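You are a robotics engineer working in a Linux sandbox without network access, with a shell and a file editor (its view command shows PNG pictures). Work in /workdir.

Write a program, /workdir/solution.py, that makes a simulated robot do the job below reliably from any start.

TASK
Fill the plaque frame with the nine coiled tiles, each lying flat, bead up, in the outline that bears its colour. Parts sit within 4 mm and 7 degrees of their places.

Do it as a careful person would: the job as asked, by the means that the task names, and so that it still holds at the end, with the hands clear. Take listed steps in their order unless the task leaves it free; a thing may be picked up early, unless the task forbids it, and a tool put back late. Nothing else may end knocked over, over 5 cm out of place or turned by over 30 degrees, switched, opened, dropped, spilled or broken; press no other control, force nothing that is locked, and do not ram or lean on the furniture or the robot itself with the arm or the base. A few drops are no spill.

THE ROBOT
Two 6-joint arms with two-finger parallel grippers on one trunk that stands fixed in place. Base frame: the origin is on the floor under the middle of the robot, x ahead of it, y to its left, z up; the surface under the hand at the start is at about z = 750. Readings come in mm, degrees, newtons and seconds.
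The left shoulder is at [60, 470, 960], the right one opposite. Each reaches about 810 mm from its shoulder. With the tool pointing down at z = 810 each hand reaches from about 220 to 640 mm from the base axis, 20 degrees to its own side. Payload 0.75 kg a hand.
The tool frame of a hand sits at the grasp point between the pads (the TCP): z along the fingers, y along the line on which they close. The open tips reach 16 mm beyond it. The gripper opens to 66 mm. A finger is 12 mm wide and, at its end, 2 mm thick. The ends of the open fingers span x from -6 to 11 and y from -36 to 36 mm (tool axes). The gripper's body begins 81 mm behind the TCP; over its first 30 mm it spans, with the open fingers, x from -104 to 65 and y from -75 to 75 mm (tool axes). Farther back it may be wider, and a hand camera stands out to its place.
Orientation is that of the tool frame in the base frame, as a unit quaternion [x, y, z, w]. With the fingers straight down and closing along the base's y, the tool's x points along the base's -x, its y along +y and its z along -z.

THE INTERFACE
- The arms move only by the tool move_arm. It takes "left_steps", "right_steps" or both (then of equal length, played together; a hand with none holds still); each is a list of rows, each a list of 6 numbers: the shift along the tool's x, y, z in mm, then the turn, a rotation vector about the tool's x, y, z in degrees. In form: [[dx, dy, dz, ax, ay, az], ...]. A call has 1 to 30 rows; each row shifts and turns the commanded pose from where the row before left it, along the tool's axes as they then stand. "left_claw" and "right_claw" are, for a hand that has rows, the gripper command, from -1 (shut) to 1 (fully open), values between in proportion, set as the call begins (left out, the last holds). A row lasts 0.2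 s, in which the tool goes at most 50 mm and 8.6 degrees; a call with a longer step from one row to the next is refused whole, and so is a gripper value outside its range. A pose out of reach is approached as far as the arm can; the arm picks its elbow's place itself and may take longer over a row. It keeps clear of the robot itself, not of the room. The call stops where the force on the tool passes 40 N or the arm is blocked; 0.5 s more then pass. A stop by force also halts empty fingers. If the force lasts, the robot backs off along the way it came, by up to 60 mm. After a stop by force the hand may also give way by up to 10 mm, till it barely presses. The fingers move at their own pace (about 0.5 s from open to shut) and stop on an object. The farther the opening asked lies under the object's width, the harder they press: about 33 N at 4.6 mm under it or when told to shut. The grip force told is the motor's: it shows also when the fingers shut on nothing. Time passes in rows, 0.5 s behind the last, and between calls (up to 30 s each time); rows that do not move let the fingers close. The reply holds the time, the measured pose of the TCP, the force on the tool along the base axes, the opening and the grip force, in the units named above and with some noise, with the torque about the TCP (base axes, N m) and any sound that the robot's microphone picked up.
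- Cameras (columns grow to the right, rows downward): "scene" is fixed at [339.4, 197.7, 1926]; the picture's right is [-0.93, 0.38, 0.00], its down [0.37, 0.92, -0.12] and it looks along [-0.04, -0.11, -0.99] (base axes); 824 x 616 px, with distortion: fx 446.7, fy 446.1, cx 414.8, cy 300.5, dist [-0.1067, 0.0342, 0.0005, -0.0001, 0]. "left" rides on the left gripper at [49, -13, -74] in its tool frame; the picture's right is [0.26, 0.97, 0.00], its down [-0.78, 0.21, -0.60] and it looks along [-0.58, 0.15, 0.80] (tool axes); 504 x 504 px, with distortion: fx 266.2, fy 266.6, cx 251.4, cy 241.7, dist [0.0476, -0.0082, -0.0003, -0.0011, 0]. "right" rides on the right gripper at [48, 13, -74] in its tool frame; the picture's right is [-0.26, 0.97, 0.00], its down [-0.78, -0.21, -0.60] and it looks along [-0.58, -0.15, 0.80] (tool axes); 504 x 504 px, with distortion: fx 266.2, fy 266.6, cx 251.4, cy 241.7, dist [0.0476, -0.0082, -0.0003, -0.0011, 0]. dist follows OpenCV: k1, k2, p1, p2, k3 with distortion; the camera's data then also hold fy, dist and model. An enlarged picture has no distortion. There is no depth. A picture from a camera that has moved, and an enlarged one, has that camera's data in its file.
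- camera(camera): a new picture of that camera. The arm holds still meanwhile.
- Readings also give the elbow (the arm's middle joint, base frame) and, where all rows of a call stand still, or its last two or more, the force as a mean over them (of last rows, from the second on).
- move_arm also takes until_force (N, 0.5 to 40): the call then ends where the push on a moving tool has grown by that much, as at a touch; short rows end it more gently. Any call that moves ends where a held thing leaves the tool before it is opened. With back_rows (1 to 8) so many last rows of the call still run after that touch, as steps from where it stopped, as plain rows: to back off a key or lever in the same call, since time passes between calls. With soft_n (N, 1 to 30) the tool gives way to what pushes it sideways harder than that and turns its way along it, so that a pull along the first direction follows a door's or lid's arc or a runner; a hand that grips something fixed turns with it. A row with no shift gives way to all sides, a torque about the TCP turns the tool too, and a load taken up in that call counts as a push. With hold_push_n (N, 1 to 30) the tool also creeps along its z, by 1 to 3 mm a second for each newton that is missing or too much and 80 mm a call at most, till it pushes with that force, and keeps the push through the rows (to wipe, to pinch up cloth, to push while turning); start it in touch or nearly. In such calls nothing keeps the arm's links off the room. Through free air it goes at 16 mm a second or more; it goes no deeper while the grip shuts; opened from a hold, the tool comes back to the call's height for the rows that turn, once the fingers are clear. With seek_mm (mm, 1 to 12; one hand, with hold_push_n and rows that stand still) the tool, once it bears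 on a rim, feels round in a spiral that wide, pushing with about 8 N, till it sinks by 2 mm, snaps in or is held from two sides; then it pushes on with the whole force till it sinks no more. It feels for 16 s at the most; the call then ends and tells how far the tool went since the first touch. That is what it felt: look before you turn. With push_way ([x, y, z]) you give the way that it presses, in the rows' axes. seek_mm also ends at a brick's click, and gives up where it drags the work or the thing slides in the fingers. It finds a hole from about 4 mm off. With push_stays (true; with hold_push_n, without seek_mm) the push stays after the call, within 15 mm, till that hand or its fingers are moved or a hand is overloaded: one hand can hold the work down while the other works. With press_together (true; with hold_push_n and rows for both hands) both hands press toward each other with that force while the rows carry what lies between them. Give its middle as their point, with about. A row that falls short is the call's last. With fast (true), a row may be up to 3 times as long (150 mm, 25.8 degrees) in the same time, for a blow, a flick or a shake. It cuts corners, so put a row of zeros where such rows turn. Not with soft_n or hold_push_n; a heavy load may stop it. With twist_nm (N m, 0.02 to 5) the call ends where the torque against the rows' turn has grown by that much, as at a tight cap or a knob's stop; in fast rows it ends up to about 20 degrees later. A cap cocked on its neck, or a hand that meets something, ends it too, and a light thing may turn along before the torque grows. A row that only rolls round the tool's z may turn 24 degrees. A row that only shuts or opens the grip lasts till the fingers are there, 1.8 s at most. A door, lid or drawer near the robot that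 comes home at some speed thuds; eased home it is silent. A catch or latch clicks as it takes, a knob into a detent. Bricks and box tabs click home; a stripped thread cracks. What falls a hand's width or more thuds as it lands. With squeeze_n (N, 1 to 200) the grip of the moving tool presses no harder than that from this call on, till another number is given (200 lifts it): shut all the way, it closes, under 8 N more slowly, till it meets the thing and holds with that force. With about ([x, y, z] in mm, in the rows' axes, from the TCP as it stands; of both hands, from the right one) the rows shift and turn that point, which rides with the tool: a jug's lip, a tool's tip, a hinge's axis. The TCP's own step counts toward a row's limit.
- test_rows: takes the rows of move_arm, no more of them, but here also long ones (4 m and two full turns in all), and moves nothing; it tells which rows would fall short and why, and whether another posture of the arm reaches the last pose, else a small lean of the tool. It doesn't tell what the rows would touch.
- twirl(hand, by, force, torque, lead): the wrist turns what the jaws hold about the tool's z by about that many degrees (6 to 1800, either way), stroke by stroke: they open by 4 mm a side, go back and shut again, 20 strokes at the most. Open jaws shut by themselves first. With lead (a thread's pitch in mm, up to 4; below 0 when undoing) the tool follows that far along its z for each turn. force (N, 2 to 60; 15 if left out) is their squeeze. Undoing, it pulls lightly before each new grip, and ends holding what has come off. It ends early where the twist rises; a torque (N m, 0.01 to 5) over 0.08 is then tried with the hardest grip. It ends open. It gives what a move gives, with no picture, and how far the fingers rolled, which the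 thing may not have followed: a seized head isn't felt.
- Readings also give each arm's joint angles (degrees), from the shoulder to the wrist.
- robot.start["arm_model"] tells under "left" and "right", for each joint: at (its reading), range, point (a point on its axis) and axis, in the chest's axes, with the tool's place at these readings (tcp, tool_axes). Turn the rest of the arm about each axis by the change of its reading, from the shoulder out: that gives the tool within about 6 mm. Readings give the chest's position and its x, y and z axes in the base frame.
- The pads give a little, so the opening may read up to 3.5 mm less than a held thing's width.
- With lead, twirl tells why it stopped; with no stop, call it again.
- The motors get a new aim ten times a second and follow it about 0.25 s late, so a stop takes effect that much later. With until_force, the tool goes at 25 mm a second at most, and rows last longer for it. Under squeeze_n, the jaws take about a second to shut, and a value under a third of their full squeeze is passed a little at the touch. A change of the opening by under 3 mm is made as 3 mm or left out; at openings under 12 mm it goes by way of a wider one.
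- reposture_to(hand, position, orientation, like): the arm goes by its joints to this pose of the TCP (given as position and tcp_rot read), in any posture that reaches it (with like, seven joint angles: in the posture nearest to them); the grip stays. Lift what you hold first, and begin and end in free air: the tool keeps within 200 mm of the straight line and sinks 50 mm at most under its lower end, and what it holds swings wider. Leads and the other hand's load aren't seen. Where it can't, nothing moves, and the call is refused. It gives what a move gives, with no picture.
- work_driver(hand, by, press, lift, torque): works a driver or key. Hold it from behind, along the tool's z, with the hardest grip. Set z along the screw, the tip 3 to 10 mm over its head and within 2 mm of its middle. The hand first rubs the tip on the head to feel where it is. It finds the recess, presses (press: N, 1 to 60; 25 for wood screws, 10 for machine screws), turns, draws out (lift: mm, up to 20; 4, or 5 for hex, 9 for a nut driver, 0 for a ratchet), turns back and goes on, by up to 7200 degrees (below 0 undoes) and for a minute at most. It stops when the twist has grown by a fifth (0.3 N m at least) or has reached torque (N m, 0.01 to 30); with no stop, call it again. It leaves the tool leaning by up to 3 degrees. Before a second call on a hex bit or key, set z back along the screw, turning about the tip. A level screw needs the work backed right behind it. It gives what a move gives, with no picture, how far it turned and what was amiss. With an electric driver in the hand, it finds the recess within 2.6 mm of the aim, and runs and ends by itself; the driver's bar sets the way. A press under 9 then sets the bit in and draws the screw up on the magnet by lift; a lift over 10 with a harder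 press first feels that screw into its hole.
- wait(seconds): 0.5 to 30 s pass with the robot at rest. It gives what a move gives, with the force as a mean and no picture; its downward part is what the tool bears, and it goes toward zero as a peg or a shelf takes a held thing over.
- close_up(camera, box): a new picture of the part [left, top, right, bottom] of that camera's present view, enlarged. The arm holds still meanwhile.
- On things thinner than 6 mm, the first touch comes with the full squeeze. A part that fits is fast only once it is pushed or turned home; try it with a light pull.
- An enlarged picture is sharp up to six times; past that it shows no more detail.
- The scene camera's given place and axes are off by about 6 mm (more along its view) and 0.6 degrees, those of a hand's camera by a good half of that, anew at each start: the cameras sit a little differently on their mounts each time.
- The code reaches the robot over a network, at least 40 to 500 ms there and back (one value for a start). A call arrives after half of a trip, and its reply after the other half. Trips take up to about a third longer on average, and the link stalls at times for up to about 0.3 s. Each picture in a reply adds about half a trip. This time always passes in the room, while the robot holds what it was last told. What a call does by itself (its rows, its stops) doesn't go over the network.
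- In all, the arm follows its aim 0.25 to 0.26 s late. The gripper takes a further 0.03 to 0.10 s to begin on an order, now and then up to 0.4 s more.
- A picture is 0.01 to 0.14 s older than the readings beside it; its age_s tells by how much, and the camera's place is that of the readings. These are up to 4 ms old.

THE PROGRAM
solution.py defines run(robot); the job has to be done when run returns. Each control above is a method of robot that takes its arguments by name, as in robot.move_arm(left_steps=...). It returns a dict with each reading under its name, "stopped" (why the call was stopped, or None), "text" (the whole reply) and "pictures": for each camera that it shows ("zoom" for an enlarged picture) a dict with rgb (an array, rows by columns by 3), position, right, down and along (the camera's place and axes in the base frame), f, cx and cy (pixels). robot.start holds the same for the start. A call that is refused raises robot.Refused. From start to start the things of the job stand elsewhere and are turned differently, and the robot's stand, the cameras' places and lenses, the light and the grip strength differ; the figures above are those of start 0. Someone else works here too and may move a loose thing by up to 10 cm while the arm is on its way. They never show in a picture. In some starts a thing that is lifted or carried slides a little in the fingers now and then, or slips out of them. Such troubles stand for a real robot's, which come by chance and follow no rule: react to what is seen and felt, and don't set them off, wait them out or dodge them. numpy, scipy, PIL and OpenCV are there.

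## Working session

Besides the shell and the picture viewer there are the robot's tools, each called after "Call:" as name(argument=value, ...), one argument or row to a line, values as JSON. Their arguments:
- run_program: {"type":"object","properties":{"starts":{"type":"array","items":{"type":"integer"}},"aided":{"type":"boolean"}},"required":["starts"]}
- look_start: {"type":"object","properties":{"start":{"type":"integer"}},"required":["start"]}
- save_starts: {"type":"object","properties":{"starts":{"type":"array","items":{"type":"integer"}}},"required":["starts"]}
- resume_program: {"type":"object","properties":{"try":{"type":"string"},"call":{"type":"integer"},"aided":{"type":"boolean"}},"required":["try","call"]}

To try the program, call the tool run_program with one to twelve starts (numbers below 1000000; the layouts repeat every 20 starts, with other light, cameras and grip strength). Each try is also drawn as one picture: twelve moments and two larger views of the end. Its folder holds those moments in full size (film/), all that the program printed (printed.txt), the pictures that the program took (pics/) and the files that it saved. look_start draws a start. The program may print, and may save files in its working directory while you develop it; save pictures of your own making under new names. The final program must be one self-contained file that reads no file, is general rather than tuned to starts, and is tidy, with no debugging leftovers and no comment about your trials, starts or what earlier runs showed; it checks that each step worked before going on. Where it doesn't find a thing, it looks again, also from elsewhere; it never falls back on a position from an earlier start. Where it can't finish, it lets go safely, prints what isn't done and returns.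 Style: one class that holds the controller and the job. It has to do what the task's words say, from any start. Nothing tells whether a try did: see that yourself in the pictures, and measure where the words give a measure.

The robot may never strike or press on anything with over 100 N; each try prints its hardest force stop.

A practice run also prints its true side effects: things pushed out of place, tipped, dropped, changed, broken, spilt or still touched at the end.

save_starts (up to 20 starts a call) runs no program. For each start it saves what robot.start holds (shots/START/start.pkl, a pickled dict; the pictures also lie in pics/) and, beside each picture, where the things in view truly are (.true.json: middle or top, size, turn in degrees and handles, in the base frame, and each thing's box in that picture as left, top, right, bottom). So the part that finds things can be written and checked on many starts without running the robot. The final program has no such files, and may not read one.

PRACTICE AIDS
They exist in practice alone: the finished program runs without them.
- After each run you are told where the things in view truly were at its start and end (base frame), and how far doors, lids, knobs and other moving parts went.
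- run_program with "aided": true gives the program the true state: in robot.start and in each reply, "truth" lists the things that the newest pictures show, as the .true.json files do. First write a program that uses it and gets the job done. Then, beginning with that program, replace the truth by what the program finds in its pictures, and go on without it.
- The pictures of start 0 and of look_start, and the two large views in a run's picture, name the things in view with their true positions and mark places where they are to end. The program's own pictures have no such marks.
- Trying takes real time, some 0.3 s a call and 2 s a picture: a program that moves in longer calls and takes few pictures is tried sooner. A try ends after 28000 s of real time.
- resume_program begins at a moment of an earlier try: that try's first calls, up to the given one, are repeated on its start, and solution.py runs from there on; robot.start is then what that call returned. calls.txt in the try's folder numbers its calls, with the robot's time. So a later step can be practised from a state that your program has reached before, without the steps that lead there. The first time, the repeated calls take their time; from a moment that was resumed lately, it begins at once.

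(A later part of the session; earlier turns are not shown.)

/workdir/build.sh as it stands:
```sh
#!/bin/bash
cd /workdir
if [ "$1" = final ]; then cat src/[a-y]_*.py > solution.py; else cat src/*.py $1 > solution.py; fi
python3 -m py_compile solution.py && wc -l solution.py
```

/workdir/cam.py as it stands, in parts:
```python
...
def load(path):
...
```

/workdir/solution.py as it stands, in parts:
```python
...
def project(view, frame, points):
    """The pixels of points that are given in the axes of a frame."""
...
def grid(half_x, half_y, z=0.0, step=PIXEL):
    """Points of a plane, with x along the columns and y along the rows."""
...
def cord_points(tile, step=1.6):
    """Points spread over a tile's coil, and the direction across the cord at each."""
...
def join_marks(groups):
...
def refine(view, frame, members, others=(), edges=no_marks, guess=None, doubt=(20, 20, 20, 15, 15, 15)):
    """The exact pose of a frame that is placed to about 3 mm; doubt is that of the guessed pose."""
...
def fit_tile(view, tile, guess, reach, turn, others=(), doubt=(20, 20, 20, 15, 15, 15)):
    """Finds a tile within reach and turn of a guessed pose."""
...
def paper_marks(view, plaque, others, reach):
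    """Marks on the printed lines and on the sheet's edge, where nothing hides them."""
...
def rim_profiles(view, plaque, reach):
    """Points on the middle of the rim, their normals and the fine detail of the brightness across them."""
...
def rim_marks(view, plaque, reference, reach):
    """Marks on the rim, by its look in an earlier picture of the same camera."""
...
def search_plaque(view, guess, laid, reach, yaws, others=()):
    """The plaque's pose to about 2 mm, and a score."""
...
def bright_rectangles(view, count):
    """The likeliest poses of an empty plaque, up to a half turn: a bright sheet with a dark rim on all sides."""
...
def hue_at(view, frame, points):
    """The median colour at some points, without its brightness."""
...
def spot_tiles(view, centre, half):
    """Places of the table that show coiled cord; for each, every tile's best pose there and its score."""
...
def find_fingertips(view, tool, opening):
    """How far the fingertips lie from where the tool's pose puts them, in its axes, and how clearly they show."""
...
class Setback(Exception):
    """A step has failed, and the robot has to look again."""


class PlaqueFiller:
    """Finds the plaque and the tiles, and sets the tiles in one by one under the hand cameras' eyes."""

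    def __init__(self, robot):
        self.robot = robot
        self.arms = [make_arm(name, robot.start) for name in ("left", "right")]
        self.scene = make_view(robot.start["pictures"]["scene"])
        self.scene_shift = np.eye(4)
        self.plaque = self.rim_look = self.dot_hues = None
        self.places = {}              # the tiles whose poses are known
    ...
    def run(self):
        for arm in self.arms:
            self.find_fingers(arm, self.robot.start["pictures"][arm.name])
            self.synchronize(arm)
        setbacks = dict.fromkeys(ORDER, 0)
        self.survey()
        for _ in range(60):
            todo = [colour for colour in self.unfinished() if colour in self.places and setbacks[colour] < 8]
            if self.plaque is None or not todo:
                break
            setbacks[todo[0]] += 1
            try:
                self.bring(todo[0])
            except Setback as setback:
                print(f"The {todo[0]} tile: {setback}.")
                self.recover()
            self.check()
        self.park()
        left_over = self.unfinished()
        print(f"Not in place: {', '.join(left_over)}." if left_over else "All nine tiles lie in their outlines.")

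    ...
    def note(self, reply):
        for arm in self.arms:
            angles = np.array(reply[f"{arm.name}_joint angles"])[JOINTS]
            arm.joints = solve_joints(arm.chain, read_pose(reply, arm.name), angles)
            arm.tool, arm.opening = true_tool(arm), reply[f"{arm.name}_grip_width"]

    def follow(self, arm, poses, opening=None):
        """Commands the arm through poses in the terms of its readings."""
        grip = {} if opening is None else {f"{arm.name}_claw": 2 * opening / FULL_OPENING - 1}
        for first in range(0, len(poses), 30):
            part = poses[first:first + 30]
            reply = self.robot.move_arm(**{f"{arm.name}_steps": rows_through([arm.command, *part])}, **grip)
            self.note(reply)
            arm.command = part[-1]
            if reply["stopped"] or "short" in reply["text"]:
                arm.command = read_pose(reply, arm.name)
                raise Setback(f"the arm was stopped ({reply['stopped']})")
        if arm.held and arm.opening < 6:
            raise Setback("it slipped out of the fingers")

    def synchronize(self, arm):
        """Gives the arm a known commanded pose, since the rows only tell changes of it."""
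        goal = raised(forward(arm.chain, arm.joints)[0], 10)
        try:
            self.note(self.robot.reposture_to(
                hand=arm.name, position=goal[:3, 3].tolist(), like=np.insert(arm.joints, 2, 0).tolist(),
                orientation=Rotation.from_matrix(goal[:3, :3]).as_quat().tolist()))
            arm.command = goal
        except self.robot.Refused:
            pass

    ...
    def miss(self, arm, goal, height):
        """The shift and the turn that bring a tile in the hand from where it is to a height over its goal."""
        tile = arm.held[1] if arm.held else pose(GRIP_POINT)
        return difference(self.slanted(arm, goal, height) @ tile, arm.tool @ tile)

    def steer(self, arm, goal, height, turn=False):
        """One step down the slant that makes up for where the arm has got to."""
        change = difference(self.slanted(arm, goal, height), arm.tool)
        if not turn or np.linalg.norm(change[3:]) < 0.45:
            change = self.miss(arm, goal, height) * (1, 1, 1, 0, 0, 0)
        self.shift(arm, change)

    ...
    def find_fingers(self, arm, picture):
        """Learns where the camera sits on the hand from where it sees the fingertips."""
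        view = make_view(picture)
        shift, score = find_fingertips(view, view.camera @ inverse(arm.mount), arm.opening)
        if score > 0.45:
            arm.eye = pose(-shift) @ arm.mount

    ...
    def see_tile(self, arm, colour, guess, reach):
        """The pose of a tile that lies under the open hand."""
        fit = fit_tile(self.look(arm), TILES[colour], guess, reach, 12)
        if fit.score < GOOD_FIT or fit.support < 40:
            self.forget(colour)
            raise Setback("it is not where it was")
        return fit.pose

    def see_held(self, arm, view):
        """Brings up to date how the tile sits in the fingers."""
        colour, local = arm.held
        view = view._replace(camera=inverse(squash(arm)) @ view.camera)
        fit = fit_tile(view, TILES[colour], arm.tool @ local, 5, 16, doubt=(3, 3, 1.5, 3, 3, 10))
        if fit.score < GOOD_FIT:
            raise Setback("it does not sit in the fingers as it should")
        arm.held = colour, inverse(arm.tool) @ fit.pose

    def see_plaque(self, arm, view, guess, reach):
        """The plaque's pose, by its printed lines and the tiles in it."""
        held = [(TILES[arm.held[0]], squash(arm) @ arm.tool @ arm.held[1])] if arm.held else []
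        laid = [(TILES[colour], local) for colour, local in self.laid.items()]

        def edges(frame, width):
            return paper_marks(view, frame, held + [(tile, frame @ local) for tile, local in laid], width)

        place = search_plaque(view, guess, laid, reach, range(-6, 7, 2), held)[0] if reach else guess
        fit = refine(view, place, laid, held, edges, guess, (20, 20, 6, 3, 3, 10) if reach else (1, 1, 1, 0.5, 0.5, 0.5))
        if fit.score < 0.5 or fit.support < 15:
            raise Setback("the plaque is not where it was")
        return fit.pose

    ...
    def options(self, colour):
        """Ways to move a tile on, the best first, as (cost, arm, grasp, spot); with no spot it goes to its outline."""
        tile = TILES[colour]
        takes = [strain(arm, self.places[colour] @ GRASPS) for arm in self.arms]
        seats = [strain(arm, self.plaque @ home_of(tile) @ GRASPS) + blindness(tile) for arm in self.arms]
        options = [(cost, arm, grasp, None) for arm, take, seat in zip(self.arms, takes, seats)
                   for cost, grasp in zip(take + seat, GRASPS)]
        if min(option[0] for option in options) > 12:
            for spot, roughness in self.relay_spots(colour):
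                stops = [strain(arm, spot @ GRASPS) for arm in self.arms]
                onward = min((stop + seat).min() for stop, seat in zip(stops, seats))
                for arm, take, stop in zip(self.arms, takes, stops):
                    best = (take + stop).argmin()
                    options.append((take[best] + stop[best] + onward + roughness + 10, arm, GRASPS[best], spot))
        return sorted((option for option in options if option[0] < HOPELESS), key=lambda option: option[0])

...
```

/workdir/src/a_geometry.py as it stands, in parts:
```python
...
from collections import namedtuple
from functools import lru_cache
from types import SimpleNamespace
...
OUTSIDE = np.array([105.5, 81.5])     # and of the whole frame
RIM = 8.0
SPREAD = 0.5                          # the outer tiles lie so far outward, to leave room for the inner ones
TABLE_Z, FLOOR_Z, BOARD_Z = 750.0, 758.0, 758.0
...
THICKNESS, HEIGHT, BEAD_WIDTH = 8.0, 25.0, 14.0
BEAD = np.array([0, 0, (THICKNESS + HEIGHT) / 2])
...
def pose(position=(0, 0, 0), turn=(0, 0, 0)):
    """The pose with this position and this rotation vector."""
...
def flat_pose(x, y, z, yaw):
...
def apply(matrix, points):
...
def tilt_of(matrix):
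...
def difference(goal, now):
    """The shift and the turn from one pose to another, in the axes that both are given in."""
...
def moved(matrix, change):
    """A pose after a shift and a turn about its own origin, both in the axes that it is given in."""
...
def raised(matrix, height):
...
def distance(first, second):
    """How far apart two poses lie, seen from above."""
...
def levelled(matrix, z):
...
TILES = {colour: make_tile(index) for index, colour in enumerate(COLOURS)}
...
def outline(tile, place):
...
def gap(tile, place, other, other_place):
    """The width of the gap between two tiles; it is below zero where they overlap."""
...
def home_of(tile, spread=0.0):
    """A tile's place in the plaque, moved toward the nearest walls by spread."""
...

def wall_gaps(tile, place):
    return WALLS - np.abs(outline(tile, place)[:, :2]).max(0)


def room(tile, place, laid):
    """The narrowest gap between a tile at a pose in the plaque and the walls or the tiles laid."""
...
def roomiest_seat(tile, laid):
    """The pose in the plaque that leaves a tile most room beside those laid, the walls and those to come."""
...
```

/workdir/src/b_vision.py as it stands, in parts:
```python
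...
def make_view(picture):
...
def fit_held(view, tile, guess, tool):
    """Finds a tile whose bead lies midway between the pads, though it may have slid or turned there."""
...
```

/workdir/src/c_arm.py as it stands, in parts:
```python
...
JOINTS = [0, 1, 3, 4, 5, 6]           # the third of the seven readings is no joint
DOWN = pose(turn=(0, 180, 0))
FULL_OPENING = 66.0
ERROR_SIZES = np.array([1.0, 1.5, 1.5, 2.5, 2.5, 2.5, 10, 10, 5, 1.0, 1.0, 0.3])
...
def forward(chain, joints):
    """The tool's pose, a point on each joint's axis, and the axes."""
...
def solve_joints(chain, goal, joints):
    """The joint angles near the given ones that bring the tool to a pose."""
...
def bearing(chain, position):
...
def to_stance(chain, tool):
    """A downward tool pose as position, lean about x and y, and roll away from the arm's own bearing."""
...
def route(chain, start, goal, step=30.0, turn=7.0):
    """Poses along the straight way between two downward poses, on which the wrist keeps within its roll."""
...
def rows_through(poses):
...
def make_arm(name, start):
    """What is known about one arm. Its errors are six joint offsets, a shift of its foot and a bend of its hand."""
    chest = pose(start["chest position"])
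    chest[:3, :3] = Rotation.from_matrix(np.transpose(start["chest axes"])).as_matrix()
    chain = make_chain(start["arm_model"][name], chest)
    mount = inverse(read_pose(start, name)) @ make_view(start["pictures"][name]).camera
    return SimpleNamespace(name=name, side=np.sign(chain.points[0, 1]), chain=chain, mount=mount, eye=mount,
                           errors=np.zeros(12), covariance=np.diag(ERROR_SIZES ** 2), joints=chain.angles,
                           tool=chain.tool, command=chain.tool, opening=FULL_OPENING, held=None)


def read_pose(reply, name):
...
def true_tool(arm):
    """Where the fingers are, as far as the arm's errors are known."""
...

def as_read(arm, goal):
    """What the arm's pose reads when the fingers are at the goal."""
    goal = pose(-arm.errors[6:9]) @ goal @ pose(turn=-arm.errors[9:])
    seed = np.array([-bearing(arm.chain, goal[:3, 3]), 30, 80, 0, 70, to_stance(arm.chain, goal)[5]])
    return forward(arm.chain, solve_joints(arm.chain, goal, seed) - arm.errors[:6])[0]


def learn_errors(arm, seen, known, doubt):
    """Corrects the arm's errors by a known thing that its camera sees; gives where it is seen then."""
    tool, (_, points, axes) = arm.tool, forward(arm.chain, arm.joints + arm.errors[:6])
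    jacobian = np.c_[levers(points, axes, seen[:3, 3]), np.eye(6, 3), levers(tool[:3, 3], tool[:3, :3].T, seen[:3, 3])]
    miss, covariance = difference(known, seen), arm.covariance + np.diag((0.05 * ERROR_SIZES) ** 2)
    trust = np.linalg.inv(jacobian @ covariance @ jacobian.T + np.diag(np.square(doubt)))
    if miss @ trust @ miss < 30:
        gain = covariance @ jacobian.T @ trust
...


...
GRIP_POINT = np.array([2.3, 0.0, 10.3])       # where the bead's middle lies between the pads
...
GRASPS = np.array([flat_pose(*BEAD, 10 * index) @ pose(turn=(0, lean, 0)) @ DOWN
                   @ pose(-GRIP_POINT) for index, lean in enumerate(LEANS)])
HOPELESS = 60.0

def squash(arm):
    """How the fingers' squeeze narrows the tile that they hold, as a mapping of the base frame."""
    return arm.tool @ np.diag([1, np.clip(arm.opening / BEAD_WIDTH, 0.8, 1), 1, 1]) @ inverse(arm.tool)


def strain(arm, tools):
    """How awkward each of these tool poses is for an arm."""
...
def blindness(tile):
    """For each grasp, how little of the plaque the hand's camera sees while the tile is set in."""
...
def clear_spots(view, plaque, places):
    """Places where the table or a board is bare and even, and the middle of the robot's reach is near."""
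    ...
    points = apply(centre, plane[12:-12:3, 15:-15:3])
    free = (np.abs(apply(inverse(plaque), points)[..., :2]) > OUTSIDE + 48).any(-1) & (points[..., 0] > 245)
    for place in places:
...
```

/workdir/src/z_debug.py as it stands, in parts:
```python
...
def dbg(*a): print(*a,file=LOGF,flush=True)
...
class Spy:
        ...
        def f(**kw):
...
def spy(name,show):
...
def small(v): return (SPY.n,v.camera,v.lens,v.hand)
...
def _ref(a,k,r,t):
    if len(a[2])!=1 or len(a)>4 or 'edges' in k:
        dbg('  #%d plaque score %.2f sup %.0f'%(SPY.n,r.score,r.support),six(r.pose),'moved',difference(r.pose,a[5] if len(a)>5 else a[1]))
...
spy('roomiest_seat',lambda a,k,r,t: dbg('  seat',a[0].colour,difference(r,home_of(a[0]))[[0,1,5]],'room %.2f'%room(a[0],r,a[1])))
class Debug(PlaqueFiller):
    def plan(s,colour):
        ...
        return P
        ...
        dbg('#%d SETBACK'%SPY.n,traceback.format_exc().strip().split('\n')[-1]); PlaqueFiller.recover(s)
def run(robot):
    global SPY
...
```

```bash
cd /workdir && cat > t17.py <<'E'
from lib import *
import sys
run=sys.argv[1]; s=int(run.split('start')[1])
REC=pickle.load(open(f'runs/{run}/rec.pkl','rb'))
st=pickle.load(open(f'shots/{s}/start.pkl','rb')); arms={n:make_arm(n,st) for n in('left','right')}
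import cam,re
fs=sorted([f for f in glob.glob(f'runs/{run}/pics/*.png') if re.search('_(left|right)',f) and '/000_' not in f],key=lambda f:int(f.split('/')[-1].split('_')[0]))
ns=sorted({r[1][0] for r in REC if r[0] in('tile','held','plaque') and r[1][3] is not None}); F=dict(zip(ns,fs))
prev=None;k=0
for i,r in enumerate(REC):
    if r[0]=='steer': 
        if prev is not None and prev[0]=='look':
            a=arms[r[1]]; T0,T1,T2=prev[1],prev[2],forward(a.chain,r[4])[0]; C0,C1=prev[3],forward(a.chain,r[3])[0]
            W=flat_pose(0,0,0,-bearing(a.chain,T0[:3,3]))
            k+=1
            if k%2==0: print(r[1],r[2],'creep',apply(W,difference(T1,T0)[:3]),'cmd',apply(W,difference(C1,C0)[:3]),'moved',apply(W,difference(T2,T0)[:3]),'err',-apply(W,r[6][:3]))
        prev=r
    elif r[0] in('tile','held') and r[1][3] is not None and prev is not None and prev[0]=='steer' and prev[2]==11:
        a=arms[prev[1]]; v=make_view(cam.load(F[r[1][0]][:-4])); prev=('look',forward(a.chain,prev[4])[0],v.camera@inverse(a.mount),forward(a.chain,prev[3])[0])
E
python3 t17.py 017_start10; python3 t17.py 017_start0 | head -8
```

```text
left 15 creep [ 1.42 -0.18  0.05] cmd [-265.65  270.15   -8.19] moved [-260.57  267.3    -1.7 ] err [-1.89  1.61  0.87]
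left 6 creep [1.32 0.14 0.14] cmd [-2.31 -2.11 -5.6 ] moved [-2.76 -2.08 -6.4 ] err [-1.78 -0.07 -0.92]
left 15 creep [ 1.06 -0.28 -1.01] cmd [-256.43  270.38   -4.14] moved [-257.19  267.98   -2.8 ] err [-2.    0.99  0.13]
left 15 creep [ 0.82  0.19 -0.53] cmd [-250.02  271.07   -5.01] moved [-250.44  269.01   -2.1 ] err [-1.11  0.91  0.63]
left 6 creep [ 1.09 -0.13  0.39] cmd [ 0.03 -3.14 -4.88] moved [-0.8  -3.07 -5.7 ] err [-1.93  0.21 -1.21]
left 6 creep [ 0.    0.36 -0.28] cmd [-0.47 -1.79 -6.65] moved [-0.64 -2.35 -6.9 ] err [-0.13 -0.95  0.03]
left 6 creep [0.55 0.41 0.2 ] cmd [-1.36 -1.73 -5.04] moved [-1.68 -1.28 -5.4 ] err [-0.89  0.03 -0.54]
left 6 creep [ 0.17 -1.32 -0.35] cmd [-1.14 -0.5  -4.81] moved [-0.29 -0.12 -5.  ] err [0.66 1.66 0.18]
left 6 creep [ 1.36 -0.08 -0.19] cmd [-1.34 -1.14 -4.49] moved [-1.16 -0.48 -3.9 ] err [-1.18  0.72  0.79]
left 6 creep [ 0.99 -0.83 -0.84] cmd [-1.53 -0.23 -4.55] moved [-0.85 -0.15 -4.7 ] err [-0.3   0.86  0.68]
left 6 creep [ 0.17  0.77 -0.35] cmd [ 0.12 -1.53 -5.79] moved [ 0.37 -2.16 -6.5 ] err [ 0.08 -1.36 -0.37]
left 6 creep [-0.52  0.35 -0.93] cmd [ 0.74 -2.24 -4.26] moved [ 0.29 -2.12 -4.8 ] err [ 0.08 -0.2   0.39]
left 6 creep [ 0.47 -0.19  0.34] cmd [-1.81 -0.95 -5.57] moved [-2.5  -0.37 -5.1 ] err [-1.09  0.77  0.12]
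left 6 creep [ 0.5   0.87 -0.19] cmd [-0.54 -1.78 -5.  ] moved [-0.4  -0.96 -5.3 ] err [-0.3  -0.06 -0.13]
left 6 creep [-0.59  0.57 -0.68] cmd [ 0.11 -2.45 -5.32] moved [-1.09 -2.95 -5.3 ] err [-0.57 -1.04  0.69]
left 6 creep [0.45 1.23 0.15] cmd [-0.26 -3.12 -4.46] moved [-0.55 -5.02 -4.2 ] err [-0.68 -3.17  0.1 ]
right 6 creep [ 1.32 -0.31  0.33] cmd [-0.03 -2.75 -9.05] moved [ 2.28 -2.35 -1.3 ] err [1.23 0.92 7.52]
right 6 creep [ 1.03 -0.18 -0.94] cmd [-0.71 -1.5  -6.86] moved [-1.09 -1.27 -7.8 ] err [-1.37  0.63  0.07]
```

```bash
cd /workdir && ls runs/017_start10/pics | head -12 | tr '\n' ' '; cat runs/017_start10/pics/000_scene.json; echo; f=$(ls runs/017_start10/pics/*zoom*.json | sed -n 3p); cat $f; echo; cat t13.py; ls runs/006* -d | head -30 | tr '\n' ' '
```

```text
000_left.json 000_left.png 000_right.json 000_right.png 000_scene.json 000_scene.png 007_scene.json 007_scene.png 008_zoom.json 008_zoom.png 009_zoom.json 009_zoom.png {"position": [608.0, 245.1, 2223.7], "right": [-0.1692, 0.9856, 0.0], "down": [0.9434, 0.1619, -0.2896], "along": [-0.2854, -0.049, -0.9572], "f": 755.0, "cx": 414.8, "cy": 300.5, "fy": 754.1, "dist": [-0.1067, 0.0342, 0.0005, -0.0001, 0], "model": "radial", "age_s": 0.062}
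{"position": [608.0, 245.1, 2223.7], "right": [-0.1692, 0.9856, 0.0], "down": [0.9434, 0.1619, -0.2896], "along": [-0.2854, -0.049, -0.9572], "f": 2409.6, "cx": 629.6, "cy": 153.0, "age_s": 0.122}
from ds import *
import sys
for run in sys.argv[1:]:
    prev=None; line=''
    for n,v,r in looks(run):
        if r[0]!='tile': continue
        if v.hand[1]>20: prev=None; continue
        sq=np.diag([1,np.clip(v.hand[1]/14,.8,1),1,1]); tool=None
        # camera = inv(D) @ cam0 ; tool = cam0 @ hand0 ; D = tool sq inv(tool)  -> camera@hand0 = tool @ inv(sq)
        tool=v.camera@v.hand[0]@sq
        if prev is None: print(line); prev=inverse(tool)@r[3]; line='%s #%d %s pick%s:'%(run[-7:],n,r[2],apply(prev,BEAD).round(1))
        f=fit_held(v,TILES[r[2]],tool@prev,tool); L=inverse(tool)@f.pose; d=difference(L,prev)[3:]; prev=L
        line+=' %.2f(%.2f)%s%s'%(f.score,r[6][1],apply(L,BEAD).round(1),'' if np.abs(d).max()<1.5 else d.round())
    print(line)
runs/006_start1 
```

```bash
cd /workdir && cp -r src src_v1 && python3 - <<'E'
import re
p='src/c_arm.py'; s=open(p).read()
s=s.replace('''    """What is known about one arm. Its errors are six joint offsets, a shift of its foot and a bend of its hand."""''',
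'''    """What is known about one arm.

    Its errors are six joint offsets, a shift of its foot and a bend of its hand.
    Its lag is how far the joints trail their command on the way down.
    """''')
s=s.replace('''errors=np.zeros(12), covariance=np.diag(ERROR_SIZES ** 2), joints=chain.angles,
                           tool=chain.tool, command=chain.tool, opening=FULL_OPENING, held=None)''',
'''errors=np.zeros(12), covariance=np.diag(ERROR_SIZES ** 2), lag=np.zeros(6),
                           joints=chain.angles, tool=chain.tool, command=read_pose(start, name),
                           opening=FULL_OPENING, held=None)''')
s=s.replace('''def as_read(arm, goal):
    """What the arm's pose reads when the fingers are at the goal."""''','''def command_for(arm, goal):
    """The pose to command so that the fingers come to the goal."""''')
s=s.replace("solve_joints(arm.chain, goal, seed) - arm.errors[:6])[0]","solve_joints(arm.chain, goal, seed) - arm.errors[:6] + arm.lag)[0]")
s=s.replace('''def learn_errors(''','''def hand_view(arm, picture):
    """A picture of an arm's camera, placed by what is known of the arm's errors."""
    view = make_view(picture)
    camera = arm.tool @ arm.eye @ inverse(forward(arm.chain, arm.joints)[0] @ arm.mount) @ view.camera
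    return view._replace(camera=camera, hand=(inverse(arm.eye), arm.opening))


def tool_in(view):
    """The tool's pose at the moment of a hand camera's picture."""
    return view.camera @ view.hand[0]


def learn_errors(''')
s=s.replace('''def squash(arm):
    """How the fingers' squeeze narrows the tile that they hold, as a mapping of the base frame."""
    return arm.tool @ np.diag([1, np.clip(arm.opening / BEAD_WIDTH, 0.8, 1), 1, 1]) @ inverse(arm.tool)''',
'''def squash(view):
    """How the fingers' squeeze narrows the tile that they hold, as a mapping of the base frame."""
    return tool_in(view) @ np.diag([1, np.clip(view.hand[1] / BEAD_WIDTH, 0.8, 1), 1, 1]) @ inverse(tool_in(view))''')
s=s.replace("free = (np.abs(apply(inverse(plaque), points)[..., :2]) > OUTSIDE + 48).any(-1) & (points[..., 0] > 245)","free = off_plaque(plaque, points, 48) & (points[..., 0] > 245)")
open(p,'w').write(s)
p='src/a_geometry.py'; s=open(p).read()
s=s.replace("from functools import lru_cache","from contextlib import suppress\nfrom functools import lru_cache")
s=s.replace('''def wall_gaps(''','''def off_plaque(plaque, points, margin):
    """Which points lie beside the plaque by more than a margin."""
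    return (np.abs(apply(inverse(plaque), points)[..., :2]) > OUTSIDE + margin).any(-1)


def wall_gaps(''')
open(p,'w').write(s)
E
cat > src/d_job.py <<'E'

# ---------------------------------------------------------------- the job

ORDER = ("pink", "green", "beige", "brown", "white", "purple", "yellow", "blue", "red")
TRAVEL_Z = 862.0
SLANT = np.array([0.16, 0.25, 1.0])   # outward, around and up: on this line no joint has to turn back
WIDE = 38.0                           # the opening with which the fingers pass the bead
LOOSE = (20, 20, 6, 8, 8, 15)         # doubts about a pose: that of a tile on the table,
FLAT = (20, 20, 0.2, 0.1, 0.1, 15)    # and that of a thing known to lie flat
GOOD_FIT = 0.62
SHIFT_ONLY = np.array([1, 1, 1, 0, 0, 0])
MOST_STEPS, MOST_TRIES, MOST_SEARCHES = 70, 8, 3


class Setback(Exception):
    """A step has failed, and the robot has to look again."""


class PlaqueFiller:
    """Finds the plaque and the tiles, and sets the tiles in one by one under the hand cameras' eyes."""

    def __init__(self, robot):
        self.robot = robot
        self.troubles = (Setback, robot.Refused)
        self.arms = [make_arm(name, robot.start) for name in ("left", "right")]
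        self.scene = make_view(robot.start["pictures"]["scene"])
        self.scene_shift = np.eye(4)
        self.plaque = self.rim_look = self.dot_hues = None
        self.places = {}              # the tiles whose poses are known
        self.laid = {}                # those of them that lie flat in the plaque, in its axes
        self.tries = dict.fromkeys(ORDER, 0)
        self.searches = 0
        self.needs_survey = True
        self.note(robot.start)

    def run(self):
        for arm in self.arms:
            self.find_fingers(arm, self.robot.start["pictures"][arm.name])
            self.synchronize(arm)
        for _ in range(MOST_STEPS):
            try:
                if not self.advance():
                    break
            except self.troubles as trouble:
                print(f"Setback: {trouble}.")
                self.recover()
        with suppress(*self.troubles):
            self.park()
        if self.plaque is None:
            print("The plaque was not found.")
        left_over = self.unfinished()
        print(f"Not in place: {', '.join(left_over)}." if left_over else "All nine tiles lie in their outlines.")

    def advance(self):
        """Takes stock and does what is to be done next; tells whether there was anything."""
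        self.check()
        wanted = self.wanted()
        if wanted:
            self.tries[wanted[0]] += 1
            self.bring(wanted[0])
        elif len(self.places) < len(TILES) and self.searches < MOST_SEARCHES:
            self.searches += 1
            self.needs_survey = True
            self.scout()
        else:
            return False
        return True

    def unfinished(self):
        def in_place(colour):
            miss = difference(self.laid[colour], home_of(TILES[colour]))
            return np.hypot(*miss[:2]) < 3.3 and abs(miss[5]) < 5

        return [colour for colour in ORDER if colour not in self.laid or not in_place(colour)]

    def wanted(self):
        """The tiles to move. First come those that lie astray on the plaque or crowd the next one's outline."""
        wanted = [colour for colour in self.unfinished() if colour in self.places and self.tries[colour] < MOST_TRIES]
        wanted.sort(key=lambda colour: off_plaque(self.plaque, self.places[colour][:3, 3], 15))
        if wanted:
            tile = TILES[wanted[0]]
            others = {colour: place for colour, place in self.laid.items() if colour != tile.colour}
            if room(tile, roomiest_seat(tile, others), others) < -0.3:
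                nearest = min(others, key=lambda colour: gap(tile, home_of(tile, SPREAD), TILES[colour], others[colour]))
                if self.tries[nearest] < MOST_TRIES / 2:
                    wanted.insert(0, nearest)
        return wanted

    # ------------------------------------------------------------ moving

    def note(self, reply):
        for arm in self.arms:
            angles = np.array(reply[f"{arm.name}_joint angles"])[JOINTS]
            arm.joints = solve_joints(arm.chain, read_pose(reply, arm.name), angles)
            arm.tool, arm.opening = true_tool(arm), reply[f"{arm.name}_grip_width"]

    def follow(self, arm, poses, opening=None):
        """Commands the arm through poses in the terms of its readings."""
        grip = {} if opening is None else {f"{arm.name}_claw": 2 * opening / FULL_OPENING - 1}
        for first in range(0, len(poses), 30):
            part = poses[first:first + 30]
            reply = self.robot.move_arm(**{f"{arm.name}_steps": rows_through([arm.command, *part])}, **grip)
            self.note(reply)
            arm.command = part[-1]
            stopped = reply["stopped"] or ("short" in reply["text"] and "out of reach")
            if stopped:
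                arm.command = read_pose(reply, arm.name)
            if arm.held and arm.opening < 6:
                colour, arm.held = arm.held[0], None
                self.forget(colour)
                raise Setback(f"the {colour} tile slipped out of the fingers")
            if stopped:
                raise Setback(f"the {arm.name} arm was stopped ({stopped})")

    def synchronize(self, arm):
        """Gives the arm a known commanded pose, since the rows only tell changes of it."""
        goal = raised(forward(arm.chain, arm.joints)[0], 10)
        with suppress(self.robot.Refused):
            self.note(self.robot.reposture_to(
                hand=arm.name, position=goal[:3, 3].tolist(), like=np.insert(arm.joints, 2, 0).tolist(),
                orientation=Rotation.from_matrix(goal[:3, :3]).as_quat().tolist()))
            arm.command = goal

    def go(self, arm, *goals, opening=None):
        poses = [arm.command]
        for goal in goals:
            poses += route(arm.chain, poses[-1], command_for(arm, goal))
        self.follow(arm, poses[1:], opening)

    def shift(self, arm, change):
        self.follow(arm, route(arm.chain, arm.command, moved(arm.command, change)))

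    def grip(self, arm, opening):
        self.follow(arm, [arm.command] * 3, opening)

    def lift(self, arm, z=TRAVEL_Z - 8):
        """Rises straight to a height: the first row takes up the friction of the joints that turn back."""
        reach = np.linalg.norm((arm.tool[:3, 3] - arm.chain.points[1])[:2])
        joints = solve_joints(arm.chain, arm.command, arm.joints) - (0, reach / 260, 0.6, 0, -0.5, 0)
        start = forward(arm.chain, joints)[0]
        self.follow(arm, [start, *route(arm.chain, start, raised(start, max(z - arm.tool[2, 3], 0)), step=12)])

    def slanted(self, arm, goal, height):
        """The pose at a height above the goal on the slant that leads down to it."""
        return pose(apply(flat_pose(0, 0, 0, bearing(arm.chain, goal[:3, 3])), height * SLANT)) @ goal

    def travel(self, arm, goal, height, opening=None):
        """Goes over everything on the boards, and down the slant to a height above the goal."""
        over = self.slanted(arm, goal, max(TRAVEL_Z - goal[2, 3], height + 25))
        self.go(arm, over, self.slanted(arm, goal, height), opening=opening)
        arm.lag = np.clip(solve_joints(arm.chain, arm.command, arm.joints) - arm.joints, -2.5, 2.5)

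    def miss(self, arm, goal, height):
        """The shift and the turn that bring a tile in the hand from where it is to a height over its goal."""
        tile = arm.held[1] if arm.held else pose(GRIP_POINT)
        return difference(self.slanted(arm, goal, height) @ tile, arm.tool @ tile)

    def is_near(self, arm, goal, height, length, angle):
        miss = self.miss(arm, goal, height)
        return np.hypot(*miss[:2]) < length and np.linalg.norm(miss[3:]) < angle

    def steer(self, arm, goal, height, turn=False):
        """One step down the slant that makes up for where the arm has got to."""
        change = difference(self.slanted(arm, goal, height), arm.tool)
        if not turn or np.linalg.norm(change[3:]) < 0.45:
            change = self.miss(arm, goal, height) * SHIFT_ONLY
        self.shift(arm, change)

    def touch_down(self, arm, goal):
        """Lowers the held tile straight toward the goal, and eases the press if something bears it sooner."""
        change = self.miss(arm, goal, 0)
        self.follow(arm, [moved(arm.command, change * (1, 1, share, 0, 0, 0)) for share in (0.1, 0.4, 0.7, 1)])
        press = -self.miss(arm, goal, 0)[2]
        if press > 4.5:
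            self.shift(arm, np.array([0, 0, min(press - 2, 12), 0, 0, 0]))

    def rest(self, arm):
        self.go(arm, flat_pose(330, 520 * arm.side, 900, 0) @ DOWN)

    def is_parked(self, arm):
        return arm.tool[0, 3] < 200 and arm.tool[2, 3] > 1000 and abs(arm.tool[1, 3]) > 700

    def park(self):
        """Swings both arms away from the table."""
        for arm in self.arms:
            if not self.is_parked(arm):
                self.go(arm, flat_pose(360, 470 * arm.side, 1050, 0) @ DOWN,
                        flat_pose(110, 765 * arm.side, 1050, 80 * arm.side) @ DOWN)

    def unpark(self, arm):
        if self.is_parked(arm):
            self.go(arm, flat_pose(360, 470 * arm.side, 1000, 0) @ DOWN)

    def recover(self):
        """Gets the hands empty and out of the way."""
        for arm in self.arms:
            for attempt in range(4):
                with suppress(*self.troubles):
                    self.retreat(arm, choosy=attempt < 2)
                    break

    def retreat(self, arm, choosy):
        if not arm.held and arm.opening < WIDE - 5:
            self.grip(arm, WIDE)
        if arm.tool[2, 3] < TRAVEL_Z - 25:
            self.lift(arm)
        if not self.is_parked(arm):
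            self.synchronize(arm)
            self.rest(arm)
        if arm.held:
            self.set_down(arm, self.spot_aside(arm) if choosy else levelled(self.places[arm.held[0]], BOARD_Z))

    # ------------------------------------------------------------ looking from afar

    def scene_view(self, picture):
        view = make_view(picture)
        return view._replace(camera=self.scene_shift @ view.camera)

    def overview(self):
        self.scene = self.scene_view(self.robot.camera(camera="scene")["pictures"]["scene"])
        return self.scene

    def zoom(self, centre, radius, arm=None):
        """An enlarged picture of the table around the origin of a pose, by the scene camera or by an arm's."""
        whole = self.look(arm) if arm else self.scene
        size = np.array(whole.rgb.shape[1::-1])
        ring = project(whole, pose(centre[:3, 3]), [(radius, 0, 0), (0, radius, 0), (-radius, 0, 0), (0, -radius, 0)])
        half = size * np.clip(np.linalg.norm(ring - ring.mean(0), axis=1).max() / size[1], 1 / 12, 1 / 2)
        middle = np.clip(ring.mean(0), half, size - half)
        box = np.r_[middle - half, middle + half].round().astype(int).tolist()
        picture = self.robot.close_up(camera=arm.name if arm else "scene", box=box)["pictures"]["zoom"]
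        return hand_view(arm, picture) if arm else self.scene_view(picture)

    def check(self):
        """Measures the plaque and the tiles in it, and looks for whatever has got lost."""
        if self.plaque is not None and self.inspect():
            self.park()
            for name in self.inspect():
                self.forget(name)
        if self.needs_survey:
            self.survey()

    def forget(self, colour):
        self.places.pop(colour, None)
        self.laid.pop(colour, None)
        self.needs_survey = True

    def survey(self):
        """Looks from above for whatever is not found yet, with the arms out of the way."""
        self.park()
        if self.plaque is None:
            self.find_plaque(bright_rectangles(self.overview(), 5))
        for radius in (190, 135) if self.plaque is not None else ():
            spacing = 1.25 * radius
            lattice = [flat_pose(x, y, BOARD_Z, 0) for x in np.arange(170 + spacing / 2, 640, spacing)
                       for y in np.arange(-540 + spacing / 2, 860, spacing)]
            lattice.sort(key=lambda place: abs(place[0, 3] - self.plaque[0, 3]) + distance(place, self.plaque) / 4)
            for centre in lattice:
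                self.find_tiles(centre, radius)
        self.needs_survey = False

    def scout(self):
        """Looks over the table with the hand cameras for what the scene camera has not found."""
        rectangles = []
        for arm in self.arms:
            self.unpark(arm)
            for y in (620, 450, 280, 110) if arm.side > 0 else (-400, -230, -60):
                if len(self.places) < len(TILES):
                    self.go(arm, flat_pose(290, y, 1000, 0) @ DOWN)
                if self.plaque is None:
                    rectangles += bright_rectangles(self.look(arm), 1)
                for x in (290, 450) if self.plaque is not None else ():
                    self.find_tiles(flat_pose(x, y, BOARD_Z, 0), 135, arm)
            self.park()
        self.find_plaque(rectangles)

    def find_plaque(self, guesses):
        for guess in guesses:
            view = self.zoom(guess, 150)
            yaws = [half + yaw for half in (0, 180) for yaw in range(-10, 11, 2)]
            place = search_plaque(view, guess, [], 30, yaws)[0]
            for _ in range(2):
                fit = refine(view, place, [], edges=lambda frame, reach: paper_marks(view, frame, [], reach),
                             doubt=(20, 20, 15, 0.2, 0.2, 15))
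                place = fit.pose
            if fit.score > 0.4:
                self.scene_shift = pose((0, 0, FLOOR_Z - place[2, 3]))
                self.plaque = levelled(place, FLOOR_Z)
                self.rim_look = rim_profiles(view, place, 0)[2]
                dots = grid(3, 3, 0.0, 1.0).reshape(-1, 3)
                self.dot_hues = {colour: hue_at(view, place @ home_of(tile), dots) for colour, tile in TILES.items()}
                return

    def find_tiles(self, centre, radius, arm=None):
        if len(self.places) < len(TILES):
            view = self.zoom(centre, radius, arm)
            for matches in spot_tiles(view, centre[:2, 3], radius):
                self.identify(view, matches)

    def identify(self, view, matches):
        """Takes a patch of cord for the tile whose shape and colour it has, if there is one."""
        def likeness(colour, fit):
            hue = hue_at(view, fit.pose, cord_points(TILES[colour])[0])
            return fit.score - 0.15 * np.linalg.norm(hue - self.dot_hues[colour])

        likeliest = sorted(TILES, key=lambda colour: -likeness(colour, matches[colour]))[:4]
        if any(distance(matches[likeliest[0]].pose, place) < 20 for place in self.places.values()):
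            return
        found = []
        for colour in (colour for colour in likeliest if colour not in self.laid):
            for half in (0, 180):
                fit = fit_tile(view, TILES[colour], matches[colour].pose @ flat_pose(0, 0, 0, half), 8, 8, doubt=LOOSE)
                if fit.score > 0.7 and fit.support > 80:
                    found.append((likeness(colour, fit), colour, fit))
            if any(fit.score > 0.8 for *_, fit in found):
                break
        if found:
            _, colour, fit = max(found, key=lambda item: item[0])
            self.places[colour] = fit.pose

    def inspect(self):
        """Measures the plaque and the tiles in it from above; gives the names of what does not show."""
        guess, laid = self.plaque, [(TILES[colour], local) for colour, local in self.laid.items()]

        def edges(frame, width):
            cover = [(tile, frame @ local) for tile, local in laid]
            return join_marks([paper_marks(view, frame, cover, width), rim_marks(view, frame, self.rim_look, width)])

        for far in (False, True):
            if far:
                guess = search_plaque(self.zoom(guess, 220), guess, laid, 120, range(-45, 46, 3))[0]
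            view = self.zoom(guess, 135)
            fit = refine(view, search_plaque(view, guess, laid, 12, range(-4, 5))[0], [], edges=edges, doubt=FLAT)
            if fit.score > 0.4:
                break
        else:
            return ["plaque"]
        self.plaque, unseen = levelled(fit.pose, FLOOR_Z), []
        for tile, local in laid:
            found = fit_tile(view, tile, self.plaque @ local, 5, 4, doubt=FLAT)
            if found.score > 0.5:
                self.places[tile.colour] = found.pose
                self.laid[tile.colour] = levelled(inverse(self.plaque) @ found.pose, 0)
            else:
                unseen.append(tile.colour)
        return unseen

    # ------------------------------------------------------------ looking from close by

    def find_fingers(self, arm, picture):
        """Learns where the camera sits on the hand from where it sees the fingertips."""
        view = make_view(picture)
        shift, score = find_fingertips(view, view.camera @ inverse(arm.mount), arm.opening)
        if score > 0.45:
            arm.eye = pose(-shift) @ arm.mount

    def look(self, arm):
        return hand_view(arm, self.robot.camera(camera=arm.name)["pictures"][arm.name])

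    def see_tile(self, view, colour, guess, reach):
        """The pose of a tile that lies under the open hand."""
        for start, turn in ((guess, 12), (levelled(guess, guess[2, 3]), 32)):
            fit = fit_tile(view, TILES[colour], start, reach, turn)
            if fit.score > GOOD_FIT and fit.support > 40:
                return fit.pose
        self.forget(colour)
        raise Setback(f"the {colour} tile is not where it was")

    def see_held(self, arm, view):
        """Brings up to date how the tile sits in the fingers."""
        (colour, local), tool = arm.held, tool_in(view)
        view, tile = view._replace(camera=inverse(squash(view)) @ view.camera), TILES[colour]
        fit = fit_held(view, tile, tool @ local, tool)
        if fit.score < GOOD_FIT:
            fit = fit_held(view, tile, fit_tile(view, tile, tool @ local, 8, 36, doubt=(5, 3, 3, 8, 8, 30)).pose, tool)
        if fit.score < GOOD_FIT:
            raise Setback(f"the {colour} tile does not sit in the fingers as it should")
        arm.held = colour, inverse(tool) @ fit.pose

    def see_plaque(self, view, cover, guess, reach):
        """The plaque's pose, by its printed lines and the tiles in it; cover is a tile over it, as (tile, pose)."""
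        laid = [(TILES[colour], local) for colour, local in self.laid.items()]

        def edges(frame, width):
            return paper_marks(view, frame, [cover, *((tile, frame @ local) for tile, local in laid)], width)

        place = search_plaque(view, guess, laid, reach, range(-6, 7, 2), [cover])[0] if reach else guess
        fit = refine(view, place, laid, [cover], edges, guess,
                     (20, 20, 6, 3, 3, 10) if reach else (1, 1, 1, 0.5, 0.5, 0.5))
        if fit.score < 0.5 or fit.support < 15:
            raise Setback("the plaque is not where it was")
        return fit.pose

    def see_both(self, arm, plaque, reach):
        """Looks at the held tile and the plaque under it; gives the plaque's pose."""
        view = self.look(arm)
        self.see_held(arm, view)
        colour, local = arm.held
        return self.see_plaque(view, (TILES[colour], squash(view) @ tool_in(view) @ local), plaque, reach)

    # ------------------------------------------------------------ planning

    def reachable(self, arm, tools):
        poses = [arm.command]
        for tool in tools:
            over = raised(tool, TRAVEL_Z - tool[2, 3])
            for goal in (over, tool, over):
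                poses += route(arm.chain, poses[-1], command_for(arm, goal), step=300, turn=70)
        return "short" not in self.robot.test_rows(**{f"{arm.name}_steps": rows_through(poses[:31])})["text"]

    def options(self, colour):
        """Ways to move a tile on, the best first, as (cost, arm, grasp, spot); with no spot it goes to its outline."""
        tile = TILES[colour]
        takes = [strain(arm, self.places[colour] @ GRASPS) for arm in self.arms]
        seats = [1.5 * strain(arm, self.plaque @ home_of(tile) @ GRASPS) + blindness(tile) for arm in self.arms]
        options = [(cost, arm, grasp, None) for arm, take, seat in zip(self.arms, takes, seats)
                   for cost, grasp in zip(take + seat, GRASPS)]
        if min(option[0] for option in options) > 12:
            for spot, roughness in self.relay_spots(colour):
                stops = [strain(arm, spot @ GRASPS) for arm in self.arms]
                onward = min((stop + seat).min() for stop, seat in zip(stops, seats))
                for arm, take, stop in zip(self.arms, takes, stops):
                    best = (take + stop).argmin()
                    options.append((take[best] + stop[best] + onward + roughness + 10, arm, GRASPS[best], spot))
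        return sorted((option for option in options if option[0] < HOPELESS), key=lambda option: option[0])

    def relay_spots(self, colour):
        """Free places for a tile that both hands reach, as (pose, roughness)."""
        others = [place for other, place in self.places.items() if other != colour]
        points, roughness = clear_spots(self.overview(), self.plaque, others)
        stretch = np.max([np.linalg.norm((points - arm.chain.points[1])[:, :2], axis=1) for arm in self.arms], 0)
        best = np.argsort(roughness + (np.maximum(stretch - 530, 0) / 22) ** 2)[:8]
        return [(flat_pose(*points[index], yaw), roughness[index]) for index in best for yaw in range(0, 360, 20)]

    def spot_aside(self, arm):
        """Where to lay the held tile down: where it was taken, unless that is on the plaque or awkward."""
        self.inspect()
        colour, local = arm.held
        origin = levelled(self.places[colour], BOARD_Z)
        spots = [(origin, -5 if off_plaque(self.plaque, origin[:3, 3], 40) else HOPELESS), *self.relay_spots(colour)]
        costs = strain(arm, np.array([spot @ inverse(local) for spot, _ in spots])) + [cost for _, cost in spots]
        return spots[costs.argmin()][0]

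    def plan(self, colour):
        for _, arm, grasp, spot in self.options(colour)[:25]:
            goal = self.plaque @ home_of(TILES[colour]) if spot is None else spot
            if self.reachable(arm, [self.places[colour] @ grasp, goal @ grasp]):
                return arm, grasp, spot
        raise Setback(f"no hand can bring the {colour} tile to its outline")

    # ------------------------------------------------------------ handling tiles

    def bring(self, colour):
        arm, grasp, spot = self.plan(colour)
        self.unpark(arm)
        self.pick(arm, colour, grasp)
        if spot is None:
            self.seat(arm)
        else:
            self.set_down(arm, spot)

    def pick(self, arm, colour, grasp):
        """Takes a tile by its bead and lifts it."""
        known = place = self.places[colour]
        for _ in range(6):
            self.travel(arm, place @ grasp, 45, WIDE)
            place = learn_errors(arm, self.see_tile(self.look(arm), colour, place, 40), known, (3, 3, 5, 4, 4, 1.5))
            if not self.is_near(arm, place @ grasp, 45, 8, 6):
                continue
            self.steer(arm, place @ grasp, 30, turn=True)
            self.steer(arm, place @ grasp, 17)
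            place = self.see_tile(self.look(arm), colour, place, 6)
            self.steer(arm, place @ grasp, 8)
            self.steer(arm, place @ grasp, 0)
            local = inverse(arm.tool) @ place
            if (np.abs(apply(local, BEAD) - GRIP_POINT) < (2.5, 3.5, 2.5)).all():
                break
            self.lift(arm)
        else:
            raise Setback(f"the fingers did not get to the {colour} bead")
        self.laid.pop(colour, None)
        self.grip(arm, 0)
        if not 8 < arm.opening < 19:
            self.forget(colour)
            raise Setback(f"the fingers did not close on the {colour} bead")
        local[1, 3] -= apply(local, BEAD)[1]
        arm.held = colour, local
        self.lift(arm)

    def seat(self, arm):
        """Lowers the held tile into its outline, again and again if it catches on a wall or a neighbour."""
        colour, plaque, caught = arm.held[0], self.plaque, 0
        tile = TILES[colour]
        aim = best = roomiest_seat(tile, self.laid)

        def goal(height=RIM):
            return raised(plaque @ aim @ inverse(arm.held[1]), height)

        for attempt in range(12):
            self.travel(arm, goal(), 35)
            plaque = self.see_both(arm, plaque, 35)
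            if attempt == 0:
                plaque = learn_errors(arm, plaque, self.plaque, (2, 2, 1.5, 0.5, 0.5, 0.7))
            if not self.is_near(arm, goal(), 35, 4 + attempt, 3 + attempt / 2):
                continue
            self.steer(arm, goal(), 22, turn=True)
            self.steer(arm, goal(), 11)
            plaque = self.see_both(arm, plaque, 0)
            self.steer(arm, goal(), 6)
            self.steer(arm, goal(), 1.5)
            miss = self.miss(arm, goal(), 1.5)
            if np.hypot(*miss[:2]) < 1.2 + 0.1 * attempt and abs(miss[5]) < 1.2 + 0.1 * attempt:
                self.touch_down(arm, goal(-1.5))
                view = self.look(arm)
                self.see_held(arm, view)
                landed = inverse(plaque) @ tool_in(view) @ arm.held[1]
                if outline(tile, landed)[:, 2].max() < 5:
                    self.let_go(arm, self.plaque @ landed)
                    self.confirm(arm, colour, plaque, landed)
                    return
                caught += 1
                if caught == 4:
                    break
                aim = moved(aim, 0.5 * np.clip(difference(best, landed), -2, 2) * (1, 1, 0, 0, 0, 0))
            self.lift(arm, goal(45)[2, 3])
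        raise Setback(f"the {colour} tile does not go in")

    def confirm(self, arm, colour, plaque, landed):
        """Makes sure that a tile that has been let go lies flat on the plaque's floor."""
        view = self.look(arm)
        place = self.see_tile(view, colour, plaque @ landed, 6)
        local = inverse(self.see_plaque(view, (TILES[colour], place), plaque, 6)) @ place
        self.places[colour] = self.plaque @ local
        if tilt_of(local) > 4 or local[2, 3] > 4:
            raise Setback(f"the {colour} tile does not lie flat")
        self.laid[colour] = levelled(local, 0)
        self.rest(arm)

    def set_down(self, arm, spot):
        """Lays the held tile on the table or on a board, and sees where it has come to lie."""
        colour, local = arm.held
        goal = spot @ inverse(local)
        self.travel(arm, goal, 35)
        self.steer(arm, goal, 18, turn=True)
        self.steer(arm, goal, 6)
        self.touch_down(arm, raised(goal, TABLE_Z - BOARD_Z - 2))
        place = arm.tool @ local
        self.let_go(arm, levelled(place, place[2, 3]))
        self.rest(arm)
        fit = fit_tile(self.zoom(spot, 0), TILES[colour], self.places[colour], 25, 20, doubt=LOOSE)
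        self.places[colour] = fit.pose
        if fit.score < 0.5:
            self.forget(colour)

    def let_go(self, arm, place):
        self.places[arm.held[0]], arm.held = place, None
        self.grip(arm, WIDE)
        self.lift(arm)


def run(robot):
    PlaqueFiller(robot).run()
E
python3 - <<'E'
p='/workdir/src/z_debug.py'; s=open(p).read()
a=s.index('class Debug'); b=s.index('def run(robot)')
s=s[:a]+'''def _held(a,k,r,t):
    dbg('  #%d held %s score %.2f sup %.0f'%(SPY.n,a[1].colour,r.score,r.support),'bead',apply(inverse(a[3])@r.pose,BEAD),'turned',difference(inverse(a[3])@r.pose,inverse(a[3])@a[2])[3:]); REC.append(('held',small(a[0]),a[1].colour,a[2],a[3:],k,tuple(r)))
spy('fit_held',_held)
def rad(arm,v): return np.r_[apply(flat_pose(0,0,0,-bearing(arm.chain,arm.tool[:3,3])),v[:3]),v[3:]]
class Debug(PlaqueFiller):
    def plan(s,colour):
        r=PlaqueFiller.plan(s,colour); f=lambda T:to_stance(r[0].chain,T@r[1]).round().astype(int).tolist()
        dbg('#%d PLAN'%SPY.n,colour,r[0].name,'take',f(s.places[colour]),'put',f(s.plaque@home_of(TILES[colour]) if r[2] is None else r[2]),'relay' if r[2] is not None else '','tilt %.0f'%tilt_of(s.places[colour])); return r
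    def is_near(s,arm,goal,height,l,a):
        r=PlaqueFiller.is_near(s,arm,goal,height,l,a); dbg('   near',height,r,rad(arm,-s.miss(arm,goal,height))); return r
    def steer(s,arm,goal,height,turn=False):
        PlaqueFiller.steer(s,arm,goal,height,turn); dbg('   steer',height,rad(arm,-s.miss(arm,goal,height))); REC.append(('steer',arm.name,height,solve_joints(arm.chain,arm.command,arm.joints),arm.joints,SPY.last['clock'],s.miss(arm,goal,height)))
    def touch_down(s,arm,goal):
        PlaqueFiller.touch_down(s,arm,goal); dbg('   touch',rad(arm,-s.miss(arm,goal,0)),SPY.last[arm.name+'_contact_force'])
    def grip(s,arm,opening):
        T=arm.tool; PlaqueFiller.grip(s,arm,opening); dbg('   grip',opening,arm.opening,difference(arm.tool,T))
    def see_plaque(s,view,cover,guess,reach):
        s.P=PlaqueFiller.see_plaque(s,view,cover,guess,reach); return s.P
    def see_held(s,arm,view):
        PlaqueFiller.see_held(s,arm,view)
        if hasattr(s,'P') and arm.tool[2,3]<800:
            t=TILES[arm.held[0]]; L=inverse(s.P)@tool_in(view)@arm.held[1]; z=outline(t,L)[:,2]
            if z.min()<12: dbg('   DOWN',t.colour,difference(L,home_of(t))[[0,1,5]].round(1),'z',z.round(1),'room %.2f'%room(t,levelled(L,0),s.laid))
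    def confirm(s,arm,colour,plaque,landed):
        try: PlaqueFiller.confirm(s,arm,colour,plaque,landed)
        finally:
            if colour in s.places: L=inverse(s.plaque)@s.places[colour]; dbg('   CONF',difference(L,home_of(TILES[colour])).round(1))
    def check(s):
        PlaqueFiller.check(s); dbg('#%d LAID'%SPY.n,{c:difference(l,home_of(TILES[c]))[[0,1,5]].round(1).tolist() for c,l in s.laid.items()},'known',len(s.places))
    def recover(s):
        dbg('#%d SETBACK'%SPY.n,traceback.format_exc().strip().split('\\n')[-1]); PlaqueFiller.recover(s)
'''+s[b:]
s=s.replace("    if len(a[2])!=1 or len(a)>4 or 'edges' in k:","    if len(a)>4 or 'edges' in k:")
open(p,'w').write(s)
E
cat > brief.sh <<'E'
#!/bin/bash
grep -E "PLAN|DOWN|CONF|SETBACK|!!|seat |test |near.*False" $1/debug.txt | sed 's/  */ /g; s/<run_path>.Setback://; s/\[ /[/g; s/,//g' | awk '/^#|^!!/{printf "\n"} {printf "%s",substr($0,1,150)}'; echo
grep LAID $1/debug.txt | tail -1; tail -1 $1/debug.txt
E
./build.sh && python3 -m pyflakes solution.py 2>/dev/null | head
```

```text
1460 solution.py
```

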